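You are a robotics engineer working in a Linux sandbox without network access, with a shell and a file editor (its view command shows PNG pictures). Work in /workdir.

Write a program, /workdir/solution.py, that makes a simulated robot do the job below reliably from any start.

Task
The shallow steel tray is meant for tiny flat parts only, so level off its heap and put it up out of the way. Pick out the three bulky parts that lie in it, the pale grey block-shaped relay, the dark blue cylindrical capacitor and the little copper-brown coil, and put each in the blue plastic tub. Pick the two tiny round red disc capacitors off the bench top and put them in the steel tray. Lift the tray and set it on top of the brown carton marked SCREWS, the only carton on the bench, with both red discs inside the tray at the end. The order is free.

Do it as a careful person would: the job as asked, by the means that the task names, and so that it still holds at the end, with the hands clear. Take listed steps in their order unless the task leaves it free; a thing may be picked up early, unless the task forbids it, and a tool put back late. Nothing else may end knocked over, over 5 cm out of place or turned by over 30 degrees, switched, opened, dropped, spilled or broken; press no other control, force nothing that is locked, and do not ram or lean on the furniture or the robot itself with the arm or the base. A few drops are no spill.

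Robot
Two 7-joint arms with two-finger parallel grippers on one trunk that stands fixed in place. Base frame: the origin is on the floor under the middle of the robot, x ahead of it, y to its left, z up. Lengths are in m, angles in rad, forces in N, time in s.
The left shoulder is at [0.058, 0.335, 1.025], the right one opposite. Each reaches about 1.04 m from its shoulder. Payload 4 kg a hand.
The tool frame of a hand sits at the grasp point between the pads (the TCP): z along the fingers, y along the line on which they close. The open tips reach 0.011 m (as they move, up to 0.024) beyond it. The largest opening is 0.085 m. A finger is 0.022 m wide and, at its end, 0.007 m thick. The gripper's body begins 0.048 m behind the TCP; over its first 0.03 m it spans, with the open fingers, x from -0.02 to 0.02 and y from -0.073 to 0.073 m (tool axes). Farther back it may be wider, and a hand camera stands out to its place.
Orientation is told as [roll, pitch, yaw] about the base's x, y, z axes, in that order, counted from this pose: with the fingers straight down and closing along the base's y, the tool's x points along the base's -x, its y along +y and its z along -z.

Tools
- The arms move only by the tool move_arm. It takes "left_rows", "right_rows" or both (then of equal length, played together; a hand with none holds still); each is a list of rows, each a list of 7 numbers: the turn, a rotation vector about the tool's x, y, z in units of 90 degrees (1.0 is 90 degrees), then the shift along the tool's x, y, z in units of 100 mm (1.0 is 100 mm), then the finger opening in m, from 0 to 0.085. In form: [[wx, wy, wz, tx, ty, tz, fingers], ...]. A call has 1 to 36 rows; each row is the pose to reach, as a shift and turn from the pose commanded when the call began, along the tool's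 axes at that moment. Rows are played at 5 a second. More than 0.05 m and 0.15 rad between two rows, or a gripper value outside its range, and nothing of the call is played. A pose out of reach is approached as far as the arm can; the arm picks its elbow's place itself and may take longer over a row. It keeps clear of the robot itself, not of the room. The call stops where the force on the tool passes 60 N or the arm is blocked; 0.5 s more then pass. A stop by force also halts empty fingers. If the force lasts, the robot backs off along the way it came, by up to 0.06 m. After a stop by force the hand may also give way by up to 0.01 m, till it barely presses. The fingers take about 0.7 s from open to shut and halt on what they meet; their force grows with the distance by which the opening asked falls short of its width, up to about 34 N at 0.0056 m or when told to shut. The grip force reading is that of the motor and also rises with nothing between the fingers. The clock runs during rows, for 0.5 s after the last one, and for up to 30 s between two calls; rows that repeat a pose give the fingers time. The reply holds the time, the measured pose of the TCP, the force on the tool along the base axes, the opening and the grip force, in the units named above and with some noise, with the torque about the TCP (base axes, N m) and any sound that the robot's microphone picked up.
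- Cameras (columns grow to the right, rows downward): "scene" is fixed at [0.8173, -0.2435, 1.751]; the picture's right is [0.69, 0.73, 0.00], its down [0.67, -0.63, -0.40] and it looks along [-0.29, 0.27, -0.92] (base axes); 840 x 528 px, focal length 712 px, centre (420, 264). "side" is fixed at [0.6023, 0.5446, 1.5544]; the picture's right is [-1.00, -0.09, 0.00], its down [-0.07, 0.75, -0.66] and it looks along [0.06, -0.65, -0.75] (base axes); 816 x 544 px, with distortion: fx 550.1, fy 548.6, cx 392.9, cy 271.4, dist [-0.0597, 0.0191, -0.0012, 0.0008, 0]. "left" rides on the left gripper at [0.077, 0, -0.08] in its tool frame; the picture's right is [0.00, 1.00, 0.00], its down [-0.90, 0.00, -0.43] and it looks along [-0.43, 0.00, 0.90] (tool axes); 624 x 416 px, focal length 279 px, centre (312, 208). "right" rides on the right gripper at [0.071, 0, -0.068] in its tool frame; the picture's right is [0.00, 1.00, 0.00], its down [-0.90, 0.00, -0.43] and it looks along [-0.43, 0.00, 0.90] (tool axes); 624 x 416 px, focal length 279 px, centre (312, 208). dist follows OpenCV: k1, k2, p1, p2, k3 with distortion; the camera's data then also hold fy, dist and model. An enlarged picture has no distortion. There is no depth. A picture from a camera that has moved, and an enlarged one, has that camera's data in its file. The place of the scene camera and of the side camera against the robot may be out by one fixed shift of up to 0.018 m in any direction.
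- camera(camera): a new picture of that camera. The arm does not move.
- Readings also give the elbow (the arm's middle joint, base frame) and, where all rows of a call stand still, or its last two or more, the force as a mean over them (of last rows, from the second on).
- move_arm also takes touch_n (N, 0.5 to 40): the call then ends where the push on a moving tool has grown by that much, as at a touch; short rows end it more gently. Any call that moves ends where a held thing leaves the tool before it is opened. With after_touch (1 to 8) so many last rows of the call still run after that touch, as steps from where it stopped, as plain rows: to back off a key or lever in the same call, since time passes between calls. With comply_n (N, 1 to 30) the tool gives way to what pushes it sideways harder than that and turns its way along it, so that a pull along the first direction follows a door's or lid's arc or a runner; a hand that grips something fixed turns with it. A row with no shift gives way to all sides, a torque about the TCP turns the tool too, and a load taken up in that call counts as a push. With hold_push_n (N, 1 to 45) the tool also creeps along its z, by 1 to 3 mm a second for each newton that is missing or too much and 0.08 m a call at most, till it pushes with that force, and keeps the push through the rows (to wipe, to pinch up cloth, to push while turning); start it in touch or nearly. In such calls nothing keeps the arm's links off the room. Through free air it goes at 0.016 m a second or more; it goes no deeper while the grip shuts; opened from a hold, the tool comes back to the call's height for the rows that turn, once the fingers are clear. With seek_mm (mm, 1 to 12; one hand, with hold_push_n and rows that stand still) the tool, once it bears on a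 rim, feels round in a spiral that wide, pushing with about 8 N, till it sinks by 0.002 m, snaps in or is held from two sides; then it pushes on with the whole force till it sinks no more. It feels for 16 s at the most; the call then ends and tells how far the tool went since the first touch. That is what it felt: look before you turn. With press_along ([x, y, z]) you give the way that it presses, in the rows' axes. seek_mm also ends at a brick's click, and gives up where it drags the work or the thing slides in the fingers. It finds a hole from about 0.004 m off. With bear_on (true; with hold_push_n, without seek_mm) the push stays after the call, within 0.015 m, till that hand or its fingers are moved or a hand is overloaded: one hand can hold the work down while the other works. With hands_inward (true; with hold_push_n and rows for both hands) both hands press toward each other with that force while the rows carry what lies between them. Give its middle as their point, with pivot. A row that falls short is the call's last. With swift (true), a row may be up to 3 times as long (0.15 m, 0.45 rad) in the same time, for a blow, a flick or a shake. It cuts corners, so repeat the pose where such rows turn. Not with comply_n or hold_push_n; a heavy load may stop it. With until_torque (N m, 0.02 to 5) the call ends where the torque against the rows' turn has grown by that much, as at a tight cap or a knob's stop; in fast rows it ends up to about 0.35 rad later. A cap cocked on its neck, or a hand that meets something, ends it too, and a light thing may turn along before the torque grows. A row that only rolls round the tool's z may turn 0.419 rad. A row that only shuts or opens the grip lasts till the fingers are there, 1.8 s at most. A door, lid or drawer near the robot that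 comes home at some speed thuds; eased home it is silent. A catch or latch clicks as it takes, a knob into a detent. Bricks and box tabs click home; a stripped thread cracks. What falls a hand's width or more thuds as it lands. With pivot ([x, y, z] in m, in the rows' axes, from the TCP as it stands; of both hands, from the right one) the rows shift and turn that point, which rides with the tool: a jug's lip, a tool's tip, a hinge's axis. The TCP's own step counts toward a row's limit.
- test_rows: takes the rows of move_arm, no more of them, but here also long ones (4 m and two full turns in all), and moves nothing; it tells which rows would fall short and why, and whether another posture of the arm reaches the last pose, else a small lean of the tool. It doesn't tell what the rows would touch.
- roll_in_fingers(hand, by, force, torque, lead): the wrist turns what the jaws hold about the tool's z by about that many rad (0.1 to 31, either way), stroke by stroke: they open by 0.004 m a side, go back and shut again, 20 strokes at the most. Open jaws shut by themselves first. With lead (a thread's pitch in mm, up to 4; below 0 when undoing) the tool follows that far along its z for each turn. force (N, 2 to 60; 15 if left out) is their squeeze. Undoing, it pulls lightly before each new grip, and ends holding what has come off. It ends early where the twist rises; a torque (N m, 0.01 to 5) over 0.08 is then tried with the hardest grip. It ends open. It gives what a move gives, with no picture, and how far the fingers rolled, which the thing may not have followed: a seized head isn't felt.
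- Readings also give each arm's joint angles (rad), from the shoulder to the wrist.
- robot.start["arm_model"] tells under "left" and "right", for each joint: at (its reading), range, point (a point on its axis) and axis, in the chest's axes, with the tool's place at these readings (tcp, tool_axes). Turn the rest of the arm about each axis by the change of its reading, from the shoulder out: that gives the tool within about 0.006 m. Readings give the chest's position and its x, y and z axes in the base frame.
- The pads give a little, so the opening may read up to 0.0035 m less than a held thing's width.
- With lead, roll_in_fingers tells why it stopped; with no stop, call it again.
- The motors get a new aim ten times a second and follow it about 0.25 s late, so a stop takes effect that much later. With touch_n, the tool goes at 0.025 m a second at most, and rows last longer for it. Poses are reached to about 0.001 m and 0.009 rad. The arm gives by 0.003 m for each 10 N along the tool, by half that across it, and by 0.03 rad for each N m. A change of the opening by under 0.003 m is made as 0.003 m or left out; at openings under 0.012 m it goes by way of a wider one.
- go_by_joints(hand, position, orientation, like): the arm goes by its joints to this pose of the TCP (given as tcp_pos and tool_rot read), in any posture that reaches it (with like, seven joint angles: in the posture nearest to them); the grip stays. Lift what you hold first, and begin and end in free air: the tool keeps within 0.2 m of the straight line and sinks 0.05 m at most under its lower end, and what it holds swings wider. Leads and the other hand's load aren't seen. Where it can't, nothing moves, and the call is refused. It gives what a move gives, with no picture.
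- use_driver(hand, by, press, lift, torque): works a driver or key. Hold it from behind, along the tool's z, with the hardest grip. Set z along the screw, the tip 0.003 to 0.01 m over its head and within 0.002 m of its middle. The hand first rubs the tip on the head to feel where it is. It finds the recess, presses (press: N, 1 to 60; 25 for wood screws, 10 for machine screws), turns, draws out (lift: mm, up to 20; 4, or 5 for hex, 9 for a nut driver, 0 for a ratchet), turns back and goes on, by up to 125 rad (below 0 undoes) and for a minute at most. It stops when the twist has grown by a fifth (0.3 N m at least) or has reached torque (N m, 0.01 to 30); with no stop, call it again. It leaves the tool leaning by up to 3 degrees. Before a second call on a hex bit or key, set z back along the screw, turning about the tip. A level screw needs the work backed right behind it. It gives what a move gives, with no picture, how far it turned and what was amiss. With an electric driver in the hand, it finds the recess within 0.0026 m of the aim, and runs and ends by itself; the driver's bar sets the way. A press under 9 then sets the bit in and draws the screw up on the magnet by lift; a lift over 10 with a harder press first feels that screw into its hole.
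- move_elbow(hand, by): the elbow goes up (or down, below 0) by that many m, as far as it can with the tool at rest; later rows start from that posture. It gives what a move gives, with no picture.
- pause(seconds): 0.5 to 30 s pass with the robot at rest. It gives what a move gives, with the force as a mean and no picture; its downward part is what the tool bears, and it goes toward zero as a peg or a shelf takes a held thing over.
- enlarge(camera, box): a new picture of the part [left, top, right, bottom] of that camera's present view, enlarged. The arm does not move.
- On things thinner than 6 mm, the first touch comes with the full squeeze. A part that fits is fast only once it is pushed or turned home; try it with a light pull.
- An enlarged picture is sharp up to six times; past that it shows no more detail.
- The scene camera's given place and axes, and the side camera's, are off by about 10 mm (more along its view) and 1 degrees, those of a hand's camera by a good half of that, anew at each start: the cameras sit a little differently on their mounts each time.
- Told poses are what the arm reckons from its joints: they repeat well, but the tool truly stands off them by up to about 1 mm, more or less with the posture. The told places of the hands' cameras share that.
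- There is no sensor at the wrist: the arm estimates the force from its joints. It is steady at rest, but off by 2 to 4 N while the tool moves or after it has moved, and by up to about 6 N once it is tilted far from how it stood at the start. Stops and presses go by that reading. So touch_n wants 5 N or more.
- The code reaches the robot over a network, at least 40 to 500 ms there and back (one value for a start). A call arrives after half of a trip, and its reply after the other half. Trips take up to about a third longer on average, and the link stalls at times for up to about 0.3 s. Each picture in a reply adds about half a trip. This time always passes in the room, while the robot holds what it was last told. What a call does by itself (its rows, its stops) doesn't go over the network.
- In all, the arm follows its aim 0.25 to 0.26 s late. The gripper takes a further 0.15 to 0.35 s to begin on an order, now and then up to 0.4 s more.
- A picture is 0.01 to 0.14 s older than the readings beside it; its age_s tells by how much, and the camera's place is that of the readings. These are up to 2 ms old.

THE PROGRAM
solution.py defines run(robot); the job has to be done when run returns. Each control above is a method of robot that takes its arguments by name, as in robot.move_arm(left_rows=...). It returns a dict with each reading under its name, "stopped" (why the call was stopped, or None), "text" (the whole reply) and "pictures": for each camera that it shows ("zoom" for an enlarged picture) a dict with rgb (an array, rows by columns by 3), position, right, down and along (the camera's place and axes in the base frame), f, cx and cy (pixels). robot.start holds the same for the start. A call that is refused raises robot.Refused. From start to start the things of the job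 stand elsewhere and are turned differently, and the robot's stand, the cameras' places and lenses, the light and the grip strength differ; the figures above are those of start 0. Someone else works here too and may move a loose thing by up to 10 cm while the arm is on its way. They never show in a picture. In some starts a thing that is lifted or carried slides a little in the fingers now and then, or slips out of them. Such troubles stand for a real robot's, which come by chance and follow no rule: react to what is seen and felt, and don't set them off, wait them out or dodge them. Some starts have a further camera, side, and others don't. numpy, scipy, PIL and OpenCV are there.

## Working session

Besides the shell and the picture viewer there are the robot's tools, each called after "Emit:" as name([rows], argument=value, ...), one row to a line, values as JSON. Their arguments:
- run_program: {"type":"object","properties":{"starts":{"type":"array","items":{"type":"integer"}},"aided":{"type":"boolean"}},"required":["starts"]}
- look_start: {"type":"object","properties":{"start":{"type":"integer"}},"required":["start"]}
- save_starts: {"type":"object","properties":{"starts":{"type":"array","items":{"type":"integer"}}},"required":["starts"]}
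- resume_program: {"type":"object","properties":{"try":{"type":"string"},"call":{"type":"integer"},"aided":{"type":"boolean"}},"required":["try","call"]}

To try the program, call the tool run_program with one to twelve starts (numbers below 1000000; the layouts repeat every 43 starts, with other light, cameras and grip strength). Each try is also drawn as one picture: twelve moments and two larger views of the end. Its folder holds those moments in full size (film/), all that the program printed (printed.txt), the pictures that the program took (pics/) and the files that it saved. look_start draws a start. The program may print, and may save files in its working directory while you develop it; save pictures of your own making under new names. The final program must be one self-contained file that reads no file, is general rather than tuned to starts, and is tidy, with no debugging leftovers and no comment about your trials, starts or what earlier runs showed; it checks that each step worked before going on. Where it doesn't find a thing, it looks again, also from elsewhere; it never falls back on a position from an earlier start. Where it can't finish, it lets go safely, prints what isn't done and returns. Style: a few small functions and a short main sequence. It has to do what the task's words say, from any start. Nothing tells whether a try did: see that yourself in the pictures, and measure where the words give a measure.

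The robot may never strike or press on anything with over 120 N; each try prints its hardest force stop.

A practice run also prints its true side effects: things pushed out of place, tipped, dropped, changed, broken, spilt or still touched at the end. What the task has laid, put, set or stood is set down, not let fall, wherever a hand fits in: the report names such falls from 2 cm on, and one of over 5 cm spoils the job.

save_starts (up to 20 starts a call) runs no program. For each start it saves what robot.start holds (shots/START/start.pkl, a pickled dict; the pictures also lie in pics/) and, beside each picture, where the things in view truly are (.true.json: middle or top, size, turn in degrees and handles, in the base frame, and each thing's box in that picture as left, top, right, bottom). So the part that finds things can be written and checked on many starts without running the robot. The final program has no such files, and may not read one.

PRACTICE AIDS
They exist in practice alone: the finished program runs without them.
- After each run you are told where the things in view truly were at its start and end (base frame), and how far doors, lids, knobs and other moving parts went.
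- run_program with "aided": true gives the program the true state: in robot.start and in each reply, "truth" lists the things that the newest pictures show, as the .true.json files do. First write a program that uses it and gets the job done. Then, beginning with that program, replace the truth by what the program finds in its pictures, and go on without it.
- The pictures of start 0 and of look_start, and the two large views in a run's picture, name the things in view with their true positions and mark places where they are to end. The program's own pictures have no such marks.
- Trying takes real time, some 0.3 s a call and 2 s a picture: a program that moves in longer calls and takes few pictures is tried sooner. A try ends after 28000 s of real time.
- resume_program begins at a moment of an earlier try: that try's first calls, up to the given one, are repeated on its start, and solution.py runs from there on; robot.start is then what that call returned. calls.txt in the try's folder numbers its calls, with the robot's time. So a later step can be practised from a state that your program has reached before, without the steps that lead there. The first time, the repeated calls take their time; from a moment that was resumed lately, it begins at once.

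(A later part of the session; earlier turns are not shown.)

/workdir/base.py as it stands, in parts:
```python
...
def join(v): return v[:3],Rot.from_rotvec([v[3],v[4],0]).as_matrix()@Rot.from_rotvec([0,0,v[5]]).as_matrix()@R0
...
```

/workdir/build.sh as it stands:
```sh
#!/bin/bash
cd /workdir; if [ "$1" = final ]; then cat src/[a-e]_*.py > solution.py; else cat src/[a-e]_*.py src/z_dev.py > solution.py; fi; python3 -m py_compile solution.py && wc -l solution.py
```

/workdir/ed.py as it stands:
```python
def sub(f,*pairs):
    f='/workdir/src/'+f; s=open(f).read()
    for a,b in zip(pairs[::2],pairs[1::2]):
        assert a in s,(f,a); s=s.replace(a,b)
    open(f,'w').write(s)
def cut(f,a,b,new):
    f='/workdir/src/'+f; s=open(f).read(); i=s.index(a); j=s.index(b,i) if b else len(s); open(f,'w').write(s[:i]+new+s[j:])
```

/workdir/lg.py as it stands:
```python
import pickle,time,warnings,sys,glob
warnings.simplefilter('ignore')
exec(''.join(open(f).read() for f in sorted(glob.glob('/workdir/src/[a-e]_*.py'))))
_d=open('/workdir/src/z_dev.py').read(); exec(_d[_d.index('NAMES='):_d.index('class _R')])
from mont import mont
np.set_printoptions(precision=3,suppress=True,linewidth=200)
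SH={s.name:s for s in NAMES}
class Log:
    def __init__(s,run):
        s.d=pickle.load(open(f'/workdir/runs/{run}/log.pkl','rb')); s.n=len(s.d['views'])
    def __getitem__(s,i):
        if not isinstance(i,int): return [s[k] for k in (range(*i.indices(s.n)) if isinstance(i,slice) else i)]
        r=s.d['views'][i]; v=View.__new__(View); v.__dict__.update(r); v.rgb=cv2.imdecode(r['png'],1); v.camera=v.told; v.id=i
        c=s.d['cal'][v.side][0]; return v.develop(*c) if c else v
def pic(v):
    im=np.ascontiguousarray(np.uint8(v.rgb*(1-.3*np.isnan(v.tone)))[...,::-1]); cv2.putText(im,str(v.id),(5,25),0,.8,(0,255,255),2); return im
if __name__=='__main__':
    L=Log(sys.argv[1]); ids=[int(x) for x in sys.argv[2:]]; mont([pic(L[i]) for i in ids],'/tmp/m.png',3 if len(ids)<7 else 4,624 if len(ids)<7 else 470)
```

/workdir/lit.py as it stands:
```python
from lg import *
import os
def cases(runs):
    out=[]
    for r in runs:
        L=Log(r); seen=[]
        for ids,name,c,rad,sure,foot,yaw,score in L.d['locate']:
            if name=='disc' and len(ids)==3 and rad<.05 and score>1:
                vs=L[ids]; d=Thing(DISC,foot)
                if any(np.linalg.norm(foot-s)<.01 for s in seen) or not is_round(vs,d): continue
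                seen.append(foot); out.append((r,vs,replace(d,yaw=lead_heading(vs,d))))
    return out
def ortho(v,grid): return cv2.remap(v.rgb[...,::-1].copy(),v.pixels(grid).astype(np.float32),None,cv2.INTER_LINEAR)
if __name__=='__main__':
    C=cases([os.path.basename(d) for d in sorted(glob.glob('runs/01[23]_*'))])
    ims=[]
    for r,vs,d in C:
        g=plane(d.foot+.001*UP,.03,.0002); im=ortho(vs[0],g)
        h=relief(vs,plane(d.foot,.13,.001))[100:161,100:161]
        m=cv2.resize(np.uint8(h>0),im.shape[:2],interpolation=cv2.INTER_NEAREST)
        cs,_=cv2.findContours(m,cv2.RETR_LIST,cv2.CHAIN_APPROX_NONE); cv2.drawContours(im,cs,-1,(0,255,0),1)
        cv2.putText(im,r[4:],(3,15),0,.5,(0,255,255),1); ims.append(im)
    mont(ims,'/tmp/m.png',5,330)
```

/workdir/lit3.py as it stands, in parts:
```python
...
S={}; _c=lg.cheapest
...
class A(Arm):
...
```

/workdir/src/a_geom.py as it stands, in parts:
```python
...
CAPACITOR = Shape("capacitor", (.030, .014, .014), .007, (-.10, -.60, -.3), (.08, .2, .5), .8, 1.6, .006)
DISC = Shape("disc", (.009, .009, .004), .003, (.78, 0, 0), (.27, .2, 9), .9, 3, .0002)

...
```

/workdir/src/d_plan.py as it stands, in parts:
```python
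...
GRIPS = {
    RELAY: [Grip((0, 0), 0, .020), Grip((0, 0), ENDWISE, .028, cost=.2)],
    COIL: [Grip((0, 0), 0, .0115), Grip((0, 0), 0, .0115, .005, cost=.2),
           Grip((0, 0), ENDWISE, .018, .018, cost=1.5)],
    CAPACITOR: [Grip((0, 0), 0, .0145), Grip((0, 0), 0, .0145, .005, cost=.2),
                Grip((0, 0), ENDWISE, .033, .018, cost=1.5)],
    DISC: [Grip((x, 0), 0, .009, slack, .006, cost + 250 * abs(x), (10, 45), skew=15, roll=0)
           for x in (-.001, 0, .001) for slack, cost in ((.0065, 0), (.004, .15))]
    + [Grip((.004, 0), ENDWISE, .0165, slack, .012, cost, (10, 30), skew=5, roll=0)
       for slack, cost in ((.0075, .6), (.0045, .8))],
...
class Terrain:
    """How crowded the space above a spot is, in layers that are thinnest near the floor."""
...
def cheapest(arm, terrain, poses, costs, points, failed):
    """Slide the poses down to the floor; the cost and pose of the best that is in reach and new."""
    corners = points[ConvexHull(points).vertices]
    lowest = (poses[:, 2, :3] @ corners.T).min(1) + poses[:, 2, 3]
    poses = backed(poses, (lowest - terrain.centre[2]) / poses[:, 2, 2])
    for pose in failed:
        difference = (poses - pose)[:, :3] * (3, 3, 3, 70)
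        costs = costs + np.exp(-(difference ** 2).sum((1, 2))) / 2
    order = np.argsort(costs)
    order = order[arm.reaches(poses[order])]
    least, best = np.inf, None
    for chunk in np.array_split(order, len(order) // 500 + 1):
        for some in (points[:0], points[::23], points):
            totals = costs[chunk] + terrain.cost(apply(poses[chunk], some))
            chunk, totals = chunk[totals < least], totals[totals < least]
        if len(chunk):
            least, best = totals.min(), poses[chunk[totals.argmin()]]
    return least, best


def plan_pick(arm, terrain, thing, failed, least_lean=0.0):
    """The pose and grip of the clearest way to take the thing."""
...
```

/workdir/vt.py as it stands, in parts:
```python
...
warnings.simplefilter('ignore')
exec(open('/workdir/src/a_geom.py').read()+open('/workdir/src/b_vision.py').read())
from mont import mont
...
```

```bash
cd /workdir; cat > xs.py <<'E'
import sys,glob,re,collections
R=collections.defaultdict(list)
for f in sorted(glob.glob(f'runs/{sys.argv[1]}_*/out.txt')):
    for l in open(f):
        m=re.match(r'\d+ (\w+) lean (\d+) along (\S+) up (\S+) open (\S+) sq (\S+) (.*?) ?fl(\d) t(\d+)\|.* w (\S+) f(\d+) (\w+) (\S+) f(\d+) e \[ ?(\S+)(.*)',l)
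        if not m: continue
        k=(m[1],int(m[2]),float(m[3]),m[4],m[6],m[7].strip()); mv=re.search(r'moved (\S+)',m[16])
        R[k].append('%-30s'%f"{m[12]} w{m[10]} f{m[11]} e{m[15]} fl{m[8]}{'F' if int(m[9])>90 else ''}{' mv%.0f'%float(mv[1]) if mv else ''}")
for k in sorted(R): print('%-40s'%' '.join(map(str,k)),*R[k])
E
python3 xs.py 020
```

```text
len 0 11.0 -0.5 12.0                     OK w16.5 f13 e0.1 fl1          OK w16.3 f13 e0. fl0          
len 5 3.5 -0.5 12.0                      OK w16.5 f14 e0.2 fl1          OK w16.3 f14 e0.4 fl0         
len 5 6.0 -0.5 12.0                      OK w16.5 f15 e-0.2 fl1         OK w16.3 f12 e0.1 fl0         
len 10 0.0 -0.5 12.0                     OK w16.5 f14 e-0.2 fl1         OK w16.3 f12 e-0. fl0         
len 10 2.0 -0.5 12.0                     OK w16.5 f14 e0.5 fl1          OK w16.3 f13 e0.4 fl0         
len 10 4.0 -0.5 12.0                     OK w16.5 f14 e-0.6 fl1         OK w16.3 f12 e0. fl0          
len 17 -1.0 -0.5 12.0                    OK w16.5 f13 e-0.5 fl1         OK w16.3 f12 e-0.1 fl0        
len 17 0.5 -0.5 12.0                     OK w16.5 f14 e0.1 fl1          OK w16.3 f12 e0. fl0          
len 17 2.0 -0.5 12.0                     OK w16.5 f15 e0.1 fl1          OK w16.3 f12 e0.2 fl0         
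len 17 3.5 -0.5 12.0                     OK w16.5 f14 e-0.3 fl1         OK w16.3 f12 e0. fl0          
len 30 -1.0 -0.5 12.0                    lift w16.5 f14 e-0.3 fl1 mv4   OK w16.3 f12 e-0.2 fl0        
len 30 0.5 -0.5 12.0                     OK w16.5 f14 e-0.1 fl1         OK w16.3 f12 e0.4 fl0         
len 30 2.0 -0.5 12.0                     OK w16.5 f14 e0.3 fl1          OK w16.3 f12 e0.1 fl0         
len 30 3.5 -0.5 12.0                     miss w11.9 f0 e0.8 fl1 mv18    OK w16.0 f10 e0.4 fl0         
len 42 -1.0 -0.5 12.0                    OK w16.5 f14 e0.1 fl1          OK w16.3 f11 e0.2 fl0         
len 42 0.5 -0.5 12.0                     OK w16.5 f14 e-0.2 fl1         OK w16.3 f12 e0. fl0          
len 42 2.0 -0.5 12.0                     miss w12.8 f3 e0.2 fl1 mv4     lift w16.0 f10 e0.1 fl0 mv4   
side 0 11.0 -0.5 6.0                     OK w9.3 f12 e-0.6 fl1          OK w9.1 f20 e0.6 fl0          
side 5 3.5 -0.5 6.0                      OK w9.3 f11 e0.2 fl1           OK w9.1 f13 e0.7 fl0           OK w9.1 f11 e0.5 fl0          
side 5 3.5 -0.5 6.0 {'sq2': 0}           OK w9.3 f8 e1. fl0             OK w9.1 f12 e0.2 fl0           OK w9.1 f9 e0.7 fl0           
side 5 7.0 -0.5 6.0                      OK w9.3 f12 e0.4 fl1           OK w9.1 f6 e0.4 fl0            OK w8.7 f10 e0. fl0           
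side 5 7.0 -0.5 6.0 {'sq2': 0}           OK w8.7 f7 e0.4 fl0            OK w8.7 f12 e-0.2 fl0          OK w9.1 f6 e-0.1 fl0          
side 10 1.5 -0.5 6.0                     OK w9.3 f7 e-0.1 fl1           OK w9.1 f21 e-0.4 fl0         
side 10 1.5 -0.5 6.0 {'sq2': 0}          OK w8.1 f4 e-0.8 fl0           OK w9.1 f12 e-0.2 fl0          OK w9.1 f12 e0.1 fl0          
side 10 4.5 -0.5 6.0                     OK w9.3 f7 e0.1 fl0            OK w8.7 f8 e0.4 fl0            OK w8.7 f9 e-0.4 fl0          
side 10 4.5 -0.5 6.0 {'sq2': 0}          miss w5.2 f0 e0.3 fl1 mv1      OK w9.1 f8 e-0.1 fl0           OK w8.7 f21 e-0.7 fl0         
side 17 -1.0 -0.5 6.0                    OK w9.3 f14 e0.5 fl0           miss w6.8 f29 e0. fl0 mv2      OK w9.1 f21 e0.1 fl0          
side 17 -1.0 -0.5 6.0 {'sq2': 0}         OK w9.3 f9 e-0. fl1            miss w7.2 f3 e0.5 fl0 mv1      OK w9.1 f14 e0.3 fl0          
side 17 1.0 -0.5 6.0                     OK w9.3 f24 e0.5 fl0           OK w9.1 f25 e-0.7 fl0          OK w9.1 f21 e-0.3 fl0         
side 17 1.0 -0.5 6.0 {'sq2': 0}          OK w9.3 f12 e-0.3 fl0          OK w9.1 f9 e0.1 fl0            OK w9.1 f10 e-0.6 fl0         
side 17 3.0 -0.5 6.0                     OK w8.7 f11 e-0.6 fl1          OK w8.7 f10 e0.1 fl0          
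side 17 3.0 -0.5 6.0 {'sq2': 0}          OK w8.7 f8 e0.3 fl0            OK w8.7 f7 e-0.1 fl0           OK w9.1 f6 e0.2 fl0           
side 30 -1.5 -0.5 6.0                    OK w9.3 f14 e-0.3 fl1          OK w9.1 f12 e-0.5 fl0          OK w9.1 f8 e0.2 fl0           
side 30 -1.5 -0.5 6.0 {'sq2': 0}         OK w9.3 f12 e-0.3 fl0          OK w9.1 f21 e-0.2 fl0         
side 30 0.4 -0.5 6.0                     OK w9.3 f7 e0.4 fl1            OK w9.1 f9 e0.2 fl0            OK w9.1 f11 e0.2 fl0          
side 30 0.4 -0.5 6.0 {'sq2': 0}          OK w9.3 f7 e0.3 fl0            OK w9.1 f8 e0.6 fl0            OK w9.1 f20 e-0.3 fl0         
side 30 2.3 -0.5 6.0                     OK w9.3 f12 e0.5 fl0           miss w0.0 f14 e-0.2 fl0 mv5    OK w8.7 f4 e-0.4 fl0          
side 30 2.3 -0.5 6.0 {'sq2': 0}          OK w9.3 f12 e0.5 fl0           miss w6.8 f4 e-0.3 fl0 mv3     miss w6.5 f0 e0.2 fl0 mv5     
side 42 -1.8 -0.5 6.0                    OK w9.3 f12 e-0.4 fl0          OK w9.1 f9 e0.5 fl0            OK w9.1 f7 e0.1 fl0           
side 42 -1.8 -0.5 6.0 {'sq2': 0}         OK w9.3 f24 e0.4 fl1           OK w9.1 f10 e0.2 fl0          
side 42 0.0 -0.5 6.0                     OK w9.3 f9 e0.9 fl0            OK w9.1 f21 e0.3 fl0          
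side 42 0.0 -0.5 6.0 {'sq2': 0}          OK w9.3 f13 e0.1 fl0           OK w9.1 f7 e0.4 fl0           
side 42 1.8 -0.5 6.0                     OK w9.3 f13 e0.3 fl0           OK w9.1 f8 e0.9 fl0           
side 42 1.8 -0.5 6.0 {'sq2': 0}          miss w6.4 f1 e0.1 fl0 mv14     OK w9.1 f6 e0.7 fl0           
```

```bash
cd /workdir
python3 - <<'E'
from ed import *
sub('a_geom.py',".9, 3, .0002)",".9, 3, .0007)")
sub('d_plan.py',"cost + 250 * abs(x), (10, 45), skew=15","cost + 250 * abs(x), skew=15","cost, (10, 30), skew=5","cost, (0, 30), skew=5")
E
cat lit3.py
```

```text
from lit import *
import lg
S={}; _c=lg.cheapest
def ch(*a):
    o=_c(*a); S["c"]=o[0]; S["m"]=min(S.get("m",99),o[0]); return o
lg.cheapest=ch
def boxes(truth,d):
    o={}
    for t in truth:
        if 'size' in t and 'yaw' in t and 'foot_top_z' in t and max(t['size'])<.035 and 0.0055<np.hypot(*(t['centre']-d.foot)[:2])<.06: o[tuple(t['centre'])]=t
    return list(o.values())
def clearance(pts,t):
    a=np.radians(t['yaw']); p=(pts-t['centre'])@Rotation.from_euler('z',a).as_matrix()
    return np.linalg.norm((abs(p)-np.array(t['size'])/2).clip(0),axis=1).min()
class A(Arm):
    def __init__(s,side='left'): s.sign=1 if side=='left' else -1; s.shoulder=np.array([.058,.335*s.sign,1.025])
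def show(C,only=None):
  ims=[]
  for r,vs,d in C:
    t0=time.time(); T=Terrain(d.foot,[],vs,d); p,g=plan_pick(A(),T,d,[]); c=S.pop("m"); t0=time.time()-t0
    G=plane(d.foot+.001*UP,.03,.0002); im=ortho(vs[0],G)
    for lay,col in ((3,(0,255,0)),(22,(255,255,0))):
        m=cv2.resize(np.uint8(T.crowding[lay]>3)[100:161,100:161],(305,305),interpolation=cv2.INTER_NEAREST)[2:-2,2:-2]
        cs,_=cv2.findContours(m,cv2.RETR_LIST,cv2.CHAIN_APPROX_NONE); cv2.drawContours(im,cs,-1,col,1)
    if p is None: print(r,'NO PLAN'); continue
    pts=apply(p,np.vstack([gripper(g.width+g.slack),*fingers(g.width)[:4]]))
    for q in pts[pts[:,2]<d.foot[2]+.0065]:
        cv2.circle(im,tuple(int(x) for x in ((q-d.foot)[1::-1]/.0002+150)),1,(0,0,255) if q[2]<d.foot[2]+.003 else (255,0,0),-1)
    dense=np.vstack([block((-.011,g.width/2,tip(g.width)),(.011,(g.width+g.slack)/2+.007,tip(g.width)-.012),.0005)*(1,s,1) for s in(1,-1)]+[gripper(g.width+g.slack)])
    dense=apply(p,dense); dense[:,2]+=.76-d.foot[2]
    cl=sorted((clearance(dense,t),t['name']) for t in boxes([t for v in vs for t in v.truth],d))
    h,l,_=Rotation.from_matrix(p[:3,:3]*(1,-1,-1)).as_euler('ZYX',degrees=True)
    txt='%s c%.2f l%.0f w%.0f+%.0f'%(r[4:],c,-l,g.width*1e3,g.slack*1e3); t2='%.1f %s'%(cl[0][0]*1e3,cl[0][1]) if cl else ''
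    if only and c<only and not (cl and cl[0][0]<.003): continue
    print(txt,t2,'%.1fs'%t0)
    cv2.putText(im,txt,(3,15),0,.5,(0,255,255),1);cv2.putText(im,t2,(3,295),0,.5,(0,255,255),1); ims.append(im)
  mont(ims,'/tmp/m.png',6,301)
if __name__=='__main__':
    show(cases([os.path.basename(d) for a in sys.argv[2:] for d in sorted(glob.glob('runs/%s*'%a))]),float(sys.argv[1]))
```

```bash
cd /workdir && cat lit.py | head -30; time python3 lit3.py 0.55 010 013 018
```

```text
from lg import *
import os
def cases(runs):
    out=[]
    for r in runs:
        L=Log(r); seen=[]
        for ids,name,c,rad,sure,foot,yaw,score in L.d['locate']:
            if name=='disc' and len(ids)==3 and rad<.05 and score>1:
                vs=L[ids]; d=Thing(DISC,foot)
                if any(np.linalg.norm(foot-s)<.01 for s in seen) or not is_round(vs,d): continue
                seen.append(foot); out.append((r,vs,replace(d,yaw=lead_heading(vs,d))))
    return out
def ortho(v,grid): return cv2.remap(v.rgb[...,::-1].copy(),v.pixels(grid).astype(np.float32),None,cv2.INTER_LINEAR)
if __name__=='__main__':
    C=cases([os.path.basename(d) for d in sorted(glob.glob('runs/01[23]_*'))])
    ims=[]
    for r,vs,d in C:
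        g=plane(d.foot+.001*UP,.03,.0002); im=ortho(vs[0],g)
        h=relief(vs,plane(d.foot,.13,.001))[100:161,100:161]
        m=cv2.resize(np.uint8(h>0),im.shape[:2],interpolation=cv2.INTER_NEAREST)
        cs,_=cv2.findContours(m,cv2.RETR_LIST,cv2.CHAIN_APPROX_NONE); cv2.drawContours(im,cs,-1,(0,255,0),1)
        cv2.putText(im,r[4:],(3,15),0,.5,(0,255,255),1); ims.append(im)
    mont(ims,'/tmp/m.png',5,330)Traceback (most recent call last):
  File "/workdir/lit3.py", line 39, in <module>
    show(cases([os.path.basename(d) for a in sys.argv[2:] for d in sorted(glob.glob('runs/%s*'%a))]),float(sys.argv[1]))
         ~~~~~^^^^^^^^^^^^^^^^^^^^^^^^^^^^^^^^^^^^^^^^^^^^^^^^^^^^^^^^^^^^^^^^^^^^^^^^^^^^^^^^^^^^^^
  File "/workdir/lit.py", line 6, in cases
    L=Log(r); seen=[]
  File "/workdir/lg.py", line 10, in __init__
    s.d=pickle.load(open(f'/workdir/runs/{run}/log.pkl','rb')); s.n=len(s.d['views'])
                                                                        ~~~^^^^^^^^^
TypeError: list indices must be integers or slices, not str

real	0m0.530s
user	0m0.540s
sys	0m0.106s
```

View /tmp/m.png

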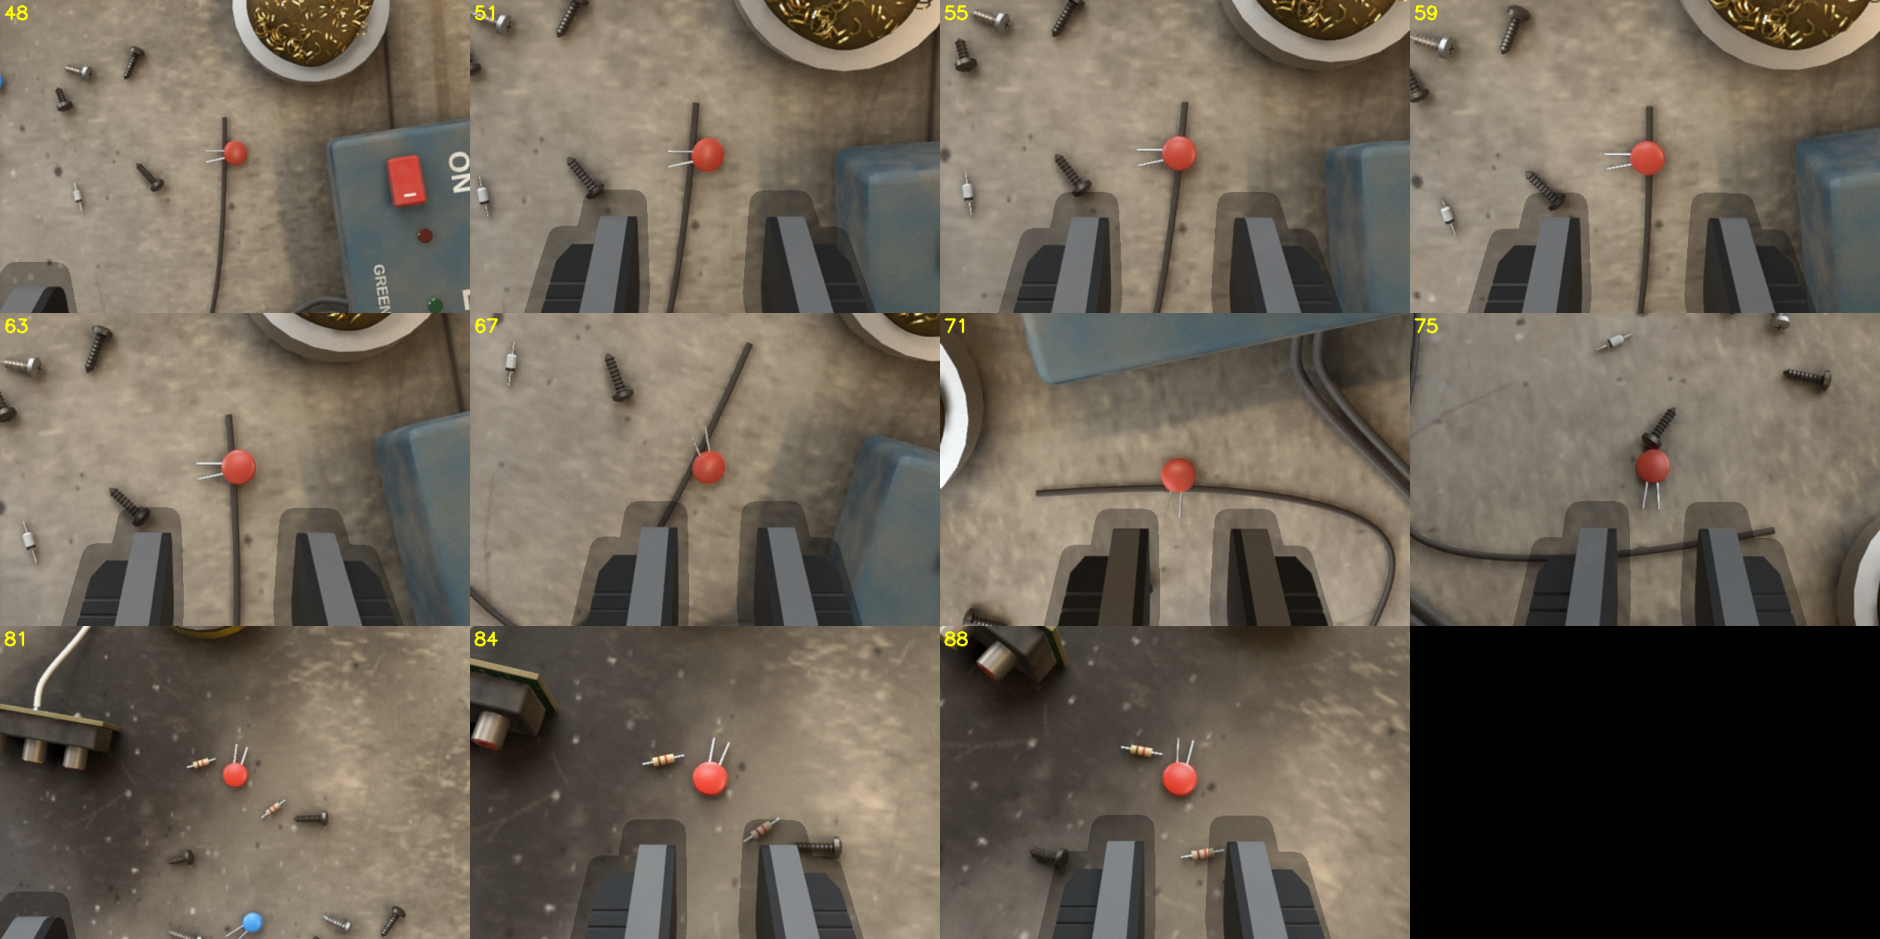

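```bash
cd /workdir && time python3 lit3.py 0.55 013 018
```

```text
start1 c0.66 l28 w16+8  0.7s
start11 c0.93 l42 w9+4 23.6 screw 0.7s
start20 c0.60 l17 w16+8 7.2 screw 0.8s
start20 c3.48 l42 w9+4 2.1 resistor 0.7s
start3 c2.44 l30 w9+4 1.8 rosin crumb 0.7s
start30 c0.61 l17 w16+8 3.3 diode 0.7s
start10 c0.51 l-8 w9+6 2.3 diode 0.7s
start10 c0.60 l17 w16+8 5.4 resistor 0.6s
start15 c0.60 l17 w16+8 0.0 disc capacitor 0.6s
start20 c0.60 l17 w16+8 7.2 screw 0.7s
start20 c2.90 l18 w9+6 4.8 screw 0.7s
start20 c0.31 l5 w9+6 2.4 screw 0.7s
start20 c2.83 l42 w9+6 2.4 resistor 0.6s
start26 c2.00 l30 w9+6 6.9 screw 0.7s
start26 c1.14 l37 w9+6  0.7s
start27 c0.97 l37 w9+6 22.2 screw 0.7s
start27 c2.68 l20 w16+8 2.4 screw 0.7s
start3 c3.11 l30 w9+4 1.7 rosin crumb 0.7s
start3 c0.79 l17 w16+8 9.2 plastic shard 0.7s
start30 c0.61 l17 w16+8 3.0 diode 0.7s
start36 c0.68 l17 w16+8 2.6 screw 0.6s
real	0m27.276s
user	0m26.733s
sys	0m0.799s
```

View /tmp/m.png

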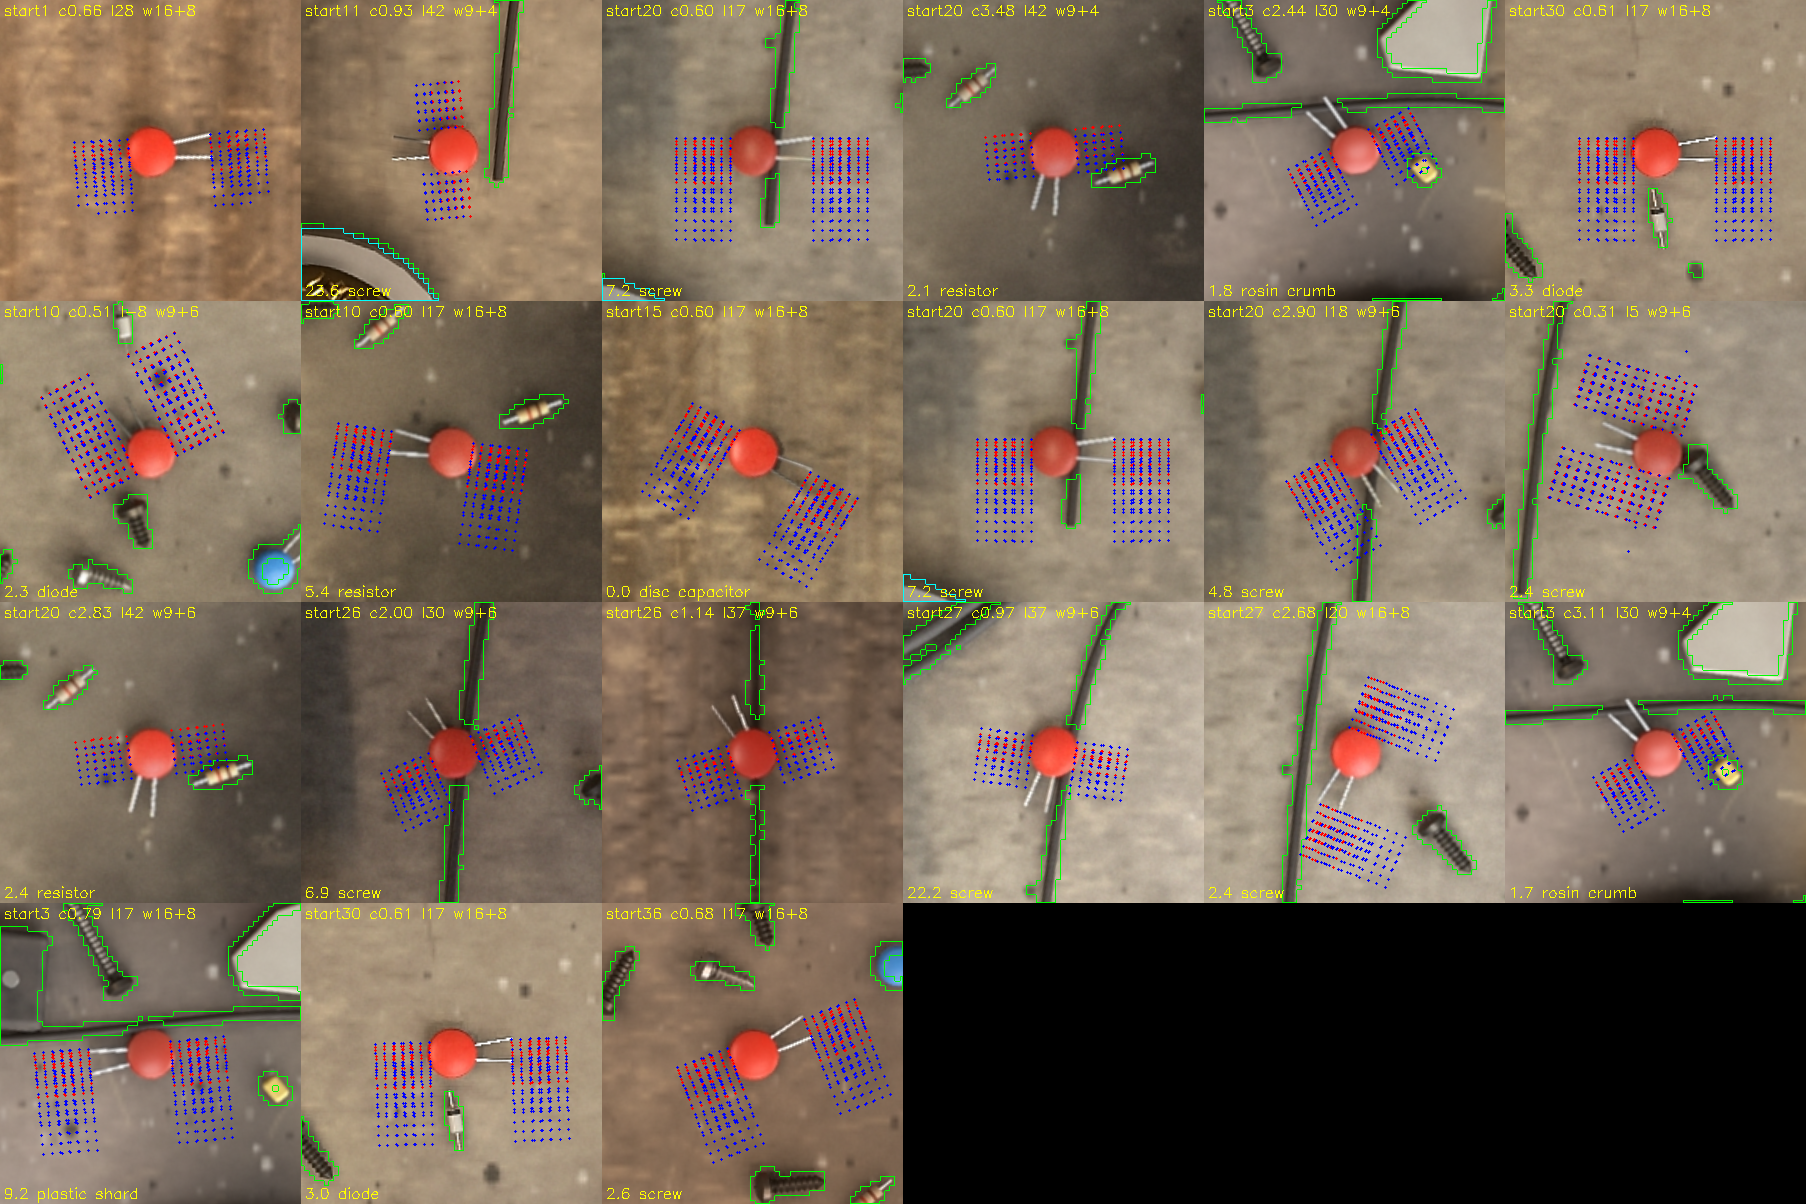

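```bash
cd /workdir && cat > /tmp/q.py <<'E'
import sys; sys.path.insert(0,'/workdir')
from lit3 import *
C=cases(['018_start20','013_start20','018_start27'])
G=list(lg.GRIPS[DISC])
for r,vs,d in C:
    T=Terrain(d.foot,[],vs,d); o=[]
    for gs in (G[:6],G[6:]):
        lg.GRIPS[DISC]=gs
        p,g=plan_pick(A(),T,d,[]); c=S.pop('m')
        if p is None: o.append('none'); continue
        h,l,_=Rotation.from_matrix(p[:3,:3]*(1,-1,-1)).as_euler('ZYX',degrees=True)
        o.append('c%.2f h%.0f l%.0f spot%.0f slack%.1f'%(c,h,-l,g.spot[0]*1e3,g.slack*1e3))
    print(r,d.foot,round(np.degrees(d.yaw)),o)
E
python3 /tmp/q.py
```

```text
018_start20 [0.779 0.274 0.76 ] 90 ['c3.88 h-85 l18 spot-1 slack6.5', 'c0.60 h-0 l17 spot4 slack7.5']
018_start20 [0.757 0.276 0.76 ] 34 ['c2.90 h29 l18 spot1 slack6.5', 'c3.25 h-51 l30 spot4 slack7.5']
018_start20 [0.767 0.299 0.76 ] 254 ['c0.31 h-106 l5 spot0 slack6.5', 'c5.10 h-16 l17 spot4 slack7.5']
018_start20 [0.875 0.379 0.76 ] 352 ['c2.83 h7 l42 spot-1 slack6.5', 'none']
013_start20 [0.78  0.274 0.759] 90 ['c3.88 h-85 l18 spot-1 slack6.5', 'c0.60 h-0 l17 spot4 slack7.5']
013_start20 [0.875 0.379 0.759] 350 ['c3.48 h5 l42 spot-1 slack4.0', 'none']
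018_start27 [0.682 0.182 0.759] 342 ['c0.97 h-8 l37 spot0 slack6.5', 'c4.44 h-103 l20 spot4 slack4.5']
018_start27 [0.785 0.365 0.759] 90 ['c0.30 h80 l18 spot0 slack6.5', 'c0.60 h-0 l17 spot4 slack7.5']
018_start27 [0.706 0.192 0.759] 334 ['c4.50 h-26 l17 spot0 slack6.5', 'c2.68 h69 l20 spot4 slack7.5']
018_start27 [0.769 0.092 0.759] 320 ['c0.46 h-50 l12 spot0 slack6.5', 'c8.69 h50 l30 spot4 slack7.5']
```

```bash
cd /workdir && python3 - <<'E'
from ed import *
sub('d_plan.py',"""        difference = (poses - pose)[:, :3] * (3, 3, 3, 70)
        costs = costs + np.exp(-(difference ** 2).sum((1, 2))) / 2
""","""        difference = (poses - pose)[:, :3] * (1, 3, 1, 70)
        costs = costs + 0.8 * np.exp(-(difference ** 2).sum((1, 2)))
""")
E
./build.sh
```

```text
1040 solution.py
```

Emit:
run_program(starts=[63,72,74,59,66,80,84,82,45,47,48,49], aided=true)

```text
start 63: the program ran to its end; ended at 728 s after 461 calls; force stops 0; side effects: screw tipped; tester switch was changed; picture: runs/021_start63/film.png
truly, at the start (base frame, m): relay middle [0.77, 0.04, 0.775], turned 180.0 degrees; blue parts tub middle [0.65, -0.075, 0.78], turned 180.0 degrees; capacitor middle [0.692, 0.044, 0.771], turned -90.0 degrees; choke coil middle [0.734, 0.038, 0.77], turned 180.0 degrees; disc capacitor middle [0.78, 0.278, 0.764], turned 91.0 degrees; parts tray middle [0.73, 0.04, 0.77], turned 175.0 degrees; disc capacitor middle [0.88, 0.379, 0.762], turned -11.0 degrees; spares box middle [0.623, -0.238, 0.805], turned -173.0 degrees; far socket switch middle [0.573, 0.395, 0.798], turned to -10.0 degrees (shut -10.0, open 10.0); black plug adapter middle [0.564, 0.451, 0.812], turned -120.0 degrees; middle socket switch middle [0.596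, 0.433, 0.798], turned to -10.0 degrees (shut -10.0, open 10.0); heat sink middle [0.624, 0.334, 0.775], turned -130.0 degrees; orange iron plug middle [0.59, 0.484, 0.808], turned -120.0 degrees; iron rest middle [0.615, 0.17, 0.782], turned -92.0 degrees; extension board middle [0.579, 0.442, 0.778], turned -120.0 degrees; near socket switch middle [0.617, 0.469, 0.798], turned to -10.0 degrees (shut -10.0, open 10.0)
truly, at the end (base frame, m): relay middle [0.675, -0.068, 0.775], turned -110.0 degrees; blue parts tub middle [0.651, -0.075, 0.78], turned 180.0 degrees; capacitor middle [0.641, -0.074, 0.771], turned 170.0 degrees; choke coil middle [0.61, -0.075, 0.77], turned -170.0 degrees; disc capacitor middle [0.803, 0.265, 0.762], turned 48.0 degrees; parts tray middle [0.626, -0.237, 0.86], turned -173.0 degrees; disc capacitor middle [0.88, 0.379, 0.762], turned -11.0 degrees; spares box middle [0.623, -0.238, 0.805], turned -173.0 degrees; black plug adapter middle [0.564, 0.451, 0.812], turned -120.0 degrees; orange iron plug middle [0.59, 0.484, 0.808], turned -120.0 degrees; far socket switch middle [0.573, 0.395, 0.798], turned to -10.0 degrees (shut -10.0, open 10.0); middle socket switch middle [0.596, 0.433, 0.798], turned to -10.0 degrees (shut -10.0, open 10.0); extension board middle [0.579, 0.442, 0.778], turned -120.0 degrees; near socket switch middle [0.617, 0.469, 0.798], turned to -10.0 degrees (shut -10.0, open 10.0); soldering iron middle [0.621, 0.399, 0.773], turned -123.0 degrees; heat sink middle [0.624, 0.334, 0.775], turned -130.0 degrees
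truly, parts that move: far socket switch turns from -10 (shut) to 10 (open) degrees: -10 at the start, -10 to -10 on the way, -10 at the end; middle socket switch turns from -10 (shut) to 10 (open) degrees: -10 at the start, -10 to -10 on the way, -10 at the end; near socket switch turns from -10 (shut) to 10 (open) degrees: -10 at the start, -10 to -10 on the way, -10 at the end; sprung battery contact slides from 0 (shut) to 4 (open) mm: -0 at the start, -0 to -0 on the way, -0 at the end; black test button slides from 0 (shut) to 1 (open) mm: -0 at the start, -0 to -0 on the way, -0 at the end; mains switch turns from -10 (shut) to 10 (open) degrees: 10 at the start, 10 to 10 on the way, 10 at the end; tester switch turns from -10 (shut) to 10 (open) degrees: -10 at the start, -10 to 10 on the way, 10 at the end; red slider slides from 0 (shut) to 12 (open) mm: -0 at the start, -0 to -0 on the way, -0 at the end
Not done: both discs in the tray

start 72: the program ran to its end; ended at 547 s after 336 calls; force stops 0; side effects: blue cap on the floor; picture: runs/021_start72/film.png
truly, at the start (base frame, m): relay middle [0.77, -0.01, 0.775], turned -180.0 degrees; blue parts tub middle [0.665, -0.285, 0.78], turned 173.0 degrees; capacitor middle [0.692, -0.006, 0.771], turned -90.0 degrees; choke coil middle [0.734, -0.012, 0.77], turned -180.0 degrees; disc capacitor middle [0.764, 0.322, 0.762], turned -23.0 degrees; parts tray middle [0.73, -0.01, 0.77], turned 175.0 degrees; disc capacitor middle [0.746, 0.235, 0.763], turned 12.0 degrees; spares box middle [0.869, -0.265, 0.805], turned 126.0 degrees; iron rest middle [0.615, 0.12, 0.782], turned -92.0 degrees; far socket switch middle [0.573, 0.345, 0.798], turned to -10.0 degrees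 (shut -10.0, open 10.0); black plug adapter middle [0.564, 0.401, 0.812], turned -120.0 degrees; heat sink middle [0.624, 0.284, 0.775], turned -130.0 degrees; middle socket switch middle [0.595, 0.383, 0.798], turned to -10.0 degrees (shut -10.0, open 10.0); extension board middle [0.578, 0.393, 0.778], turned -120.0 degrees; orange iron plug middle [0.59, 0.434, 0.808], turned -120.0 degrees; AV line tester middle [0.73, 0.15, 0.777], turned -176.0 degrees
truly, at the end (base frame, m): relay middle [0.697, -0.283, 0.774], turned 168.0 degrees; blue parts tub middle [0.665, -0.285, 0.78], turned 173.0 degrees; capacitor middle [0.513, -0.014, 0.007], turned 173.0 degrees; choke coil middle [0.63, -0.28, 0.77], turned -176.0 degrees; disc capacitor middle [0.848, -0.268, 0.856], turned -2.0 degrees; parts tray middle [0.874, -0.264, 0.86], turned -174.0 degrees; disc capacitor middle [0.879, -0.264, 0.856], turned -15.0 degrees; spares box middle [0.869, -0.265, 0.805], turned 126.0 degrees; black plug adapter middle [0.564, 0.401, 0.812], turned -120.0 degrees; orange iron plug middle [0.59, 0.434, 0.808], turned -120.0 degrees; far socket switch middle [0.573, 0.345, 0.798], turned to -10.0 degrees (shut -10.0, open 10.0); middle socket switch middle [0.595, 0.383, 0.798], turned to -10.0 degrees (shut -10.0, open 10.0); extension board middle [0.578, 0.393, 0.778], turned -120.0 degrees; near socket switch middle [0.616, 0.419, 0.798], turned to -10.0 degrees (shut -10.0, open 10.0); soldering iron middle [0.621, 0.35, 0.773], turned -123.0 degrees; silver capacitor middle [0.679, 0.389, 0.767], turned -150.0 degrees
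truly, parts that move: far socket switch turns from -10 (shut) to 10 (open) degrees: -10 at the start, -10 to -10 on the way, -10 at the end; middle socket switch turns from -10 (shut) to 10 (open) degrees: -10 at the start, -10 to -10 on the way, -10 at the end; near socket switch turns from -10 (shut) to 10 (open) degrees: -10 at the start, -10 to -10 on the way, -10 at the end; sprung battery contact slides from 0 (shut) to 4 (open) mm: -0 at the start, -0 to -0 on the way, -0 at the end; tester switch turns from -10 (shut) to 10 (open) degrees: -10 at the start, -10 to -10 on the way, -10 at the end; black test button slides from 0 (shut) to 1 (open) mm: -0 at the start, -0 to -0 on the way, -0 at the end; mains switch turns from -10 (shut) to 10 (open) degrees: 10 at the start, 10 to 10 on the way, 10 at the end; red slider slides from 0 (shut) to 12 (open) mm: -0 at the start, -0 to -0 on the way, -0 at the end
Not done: capacitor in the tub

start 74: the program ran to its end; ended at 420 s after 239 calls; force stops 0; side effects: none; picture: runs/021_start74/film.png
truly, at the start (base frame, m): relay middle [0.72, -0.06, 0.775], turned 180.0 degrees; blue parts tub middle [0.571, -0.175, 0.78], turned -2.0 degrees; capacitor middle [0.642, -0.056, 0.771], turned -90.0 degrees; choke coil middle [0.684, -0.062, 0.77], turned 180.0 degrees; disc capacitor middle [0.763, 0.197, 0.762], turned -167.0 degrees; parts tray middle [0.68, -0.06, 0.77], turned 175.0 degrees; disc capacitor middle [0.7, 0.18, 0.763], turned -43.0 degrees; spares box middle [0.62, -0.32, 0.805], turned 180.0 degrees; far socket switch middle [0.523, 0.295, 0.798], turned to -10.0 degrees (shut -10.0, open 10.0); black plug adapter middle [0.514, 0.351, 0.812], turned -120.0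 degrees; heat sink middle [0.574, 0.234, 0.775], turned -130.0 degrees; middle socket switch middle [0.545, 0.333, 0.798], turned to -10.0 degrees (shut -10.0, open 10.0); iron rest middle [0.565, 0.07, 0.782], turned -92.0 degrees; orange iron plug middle [0.54, 0.384, 0.808], turned -120.0 degrees; screw middle [0.623, 0.265, 0.762], turned 130.0 degrees; extension board middle [0.529, 0.342, 0.778], turned -120.0 degrees
truly, at the end (base frame, m): relay middle [0.596, -0.162, 0.775], turned -92.0 degrees; blue parts tub middle [0.572, -0.174, 0.78], turned -2.0 degrees; capacitor middle [0.558, -0.179, 0.771], turned -102.0 degrees; choke coil middle [0.541, -0.173, 0.77], turned 178.0 degrees; disc capacitor middle [0.65, -0.325, 0.856], turned -120.0 degrees; parts tray middle [0.621, -0.322, 0.86], turned -179.0 degrees; disc capacitor middle [0.623, -0.322, 0.856], turned -28.0 degrees; spares box middle [0.62, -0.32, 0.805], turned 180.0 degrees; black plug adapter middle [0.514, 0.351, 0.812], turned -120.0 degrees; orange iron plug middle [0.54, 0.384, 0.808], turned -120.0 degrees; near socket switch middle [0.567, 0.369, 0.798], turned to -10.0 degrees (shut -10.0, open 10.0); middle socket switch middle [0.545, 0.333, 0.798], turned to -10.0 degrees (shut -10.0, open 10.0); extension board middle [0.529, 0.342, 0.778], turned -120.0 degrees; far socket switch middle [0.523, 0.295, 0.798], turned to -10.0 degrees (shut -10.0, open 10.0); soldering iron middle [0.571, 0.299, 0.773], turned -123.0 degrees; insulated spade terminal middle [0.629, 0.361, 0.763], turned -110.0 degrees
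truly, parts that move: far socket switch turns from -10 (shut) to 10 (open) degrees: -10 at the start, -10 to -10 on the way, -10 at the end; middle socket switch turns from -10 (shut) to 10 (open) degrees: -10 at the start, -10 to -10 on the way, -10 at the end; near socket switch turns from -10 (shut) to 10 (open) degrees: -10 at the start, -10 to -10 on the way, -10 at the end; sprung battery contact slides from 0 (shut) to 4 (open) mm: -0 at the start, -0 to -0 on the way, -0 at the end; black test button slides from 0 (shut) to 1 (open) mm: -0 at the start, -0 to -0 on the way, -0 at the end; tester switch turns from -10 (shut) to 10 (open) degrees: -10 at the start, -10 to -10 on the way, -10 at the end; mains switch turns from -10 (shut) to 10 (open) degrees: 10 at the start, 10 to 10 on the way, 10 at the end; red slider slides from 0 (shut) to 12 (open) mm: -0 at the start, -0 to -0 on the way, -0 at the end
All done.

start 59: the program ran to its end; ended at 315 s after 166 calls; force stops 0; side effects: none; picture: runs/021_start59/film.png
truly, at the start (base frame, m): relay middle [0.72, -0.01, 0.775], turned 180.0 degrees; blue parts tub middle [0.6, -0.125, 0.78], turned 180.0 degrees; capacitor middle [0.642, -0.006, 0.771], turned -90.0 degrees; choke coil middle [0.684, -0.012, 0.77], turned 180.0 degrees; disc capacitor middle [0.816, 0.335, 0.762], turned -90.0 degrees; parts tray middle [0.68, -0.01, 0.77], turned 175.0 degrees; disc capacitor middle [0.798, 0.404, 0.762], turned 100.0 degrees; spares box middle [0.6, -0.286, 0.805], turned 174.0 degrees; black plug adapter middle [0.514, 0.401, 0.812], turned -120.0 degrees; far socket switch middle [0.523, 0.345, 0.798], turned to -10.0 degrees (shut -10.0, open 10.0); middle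 socket switch middle [0.546, 0.383, 0.798], turned to -10.0 degrees (shut -10.0, open 10.0); orange iron plug middle [0.54, 0.434, 0.808], turned -120.0 degrees; near socket switch middle [0.567, 0.419, 0.798], turned to -10.0 degrees (shut -10.0, open 10.0); extension board middle [0.529, 0.392, 0.778], turned -120.0 degrees; heat sink middle [0.574, 0.284, 0.775], turned -130.0 degrees; soldering iron middle [0.571, 0.349, 0.773], turned -123.0 degrees
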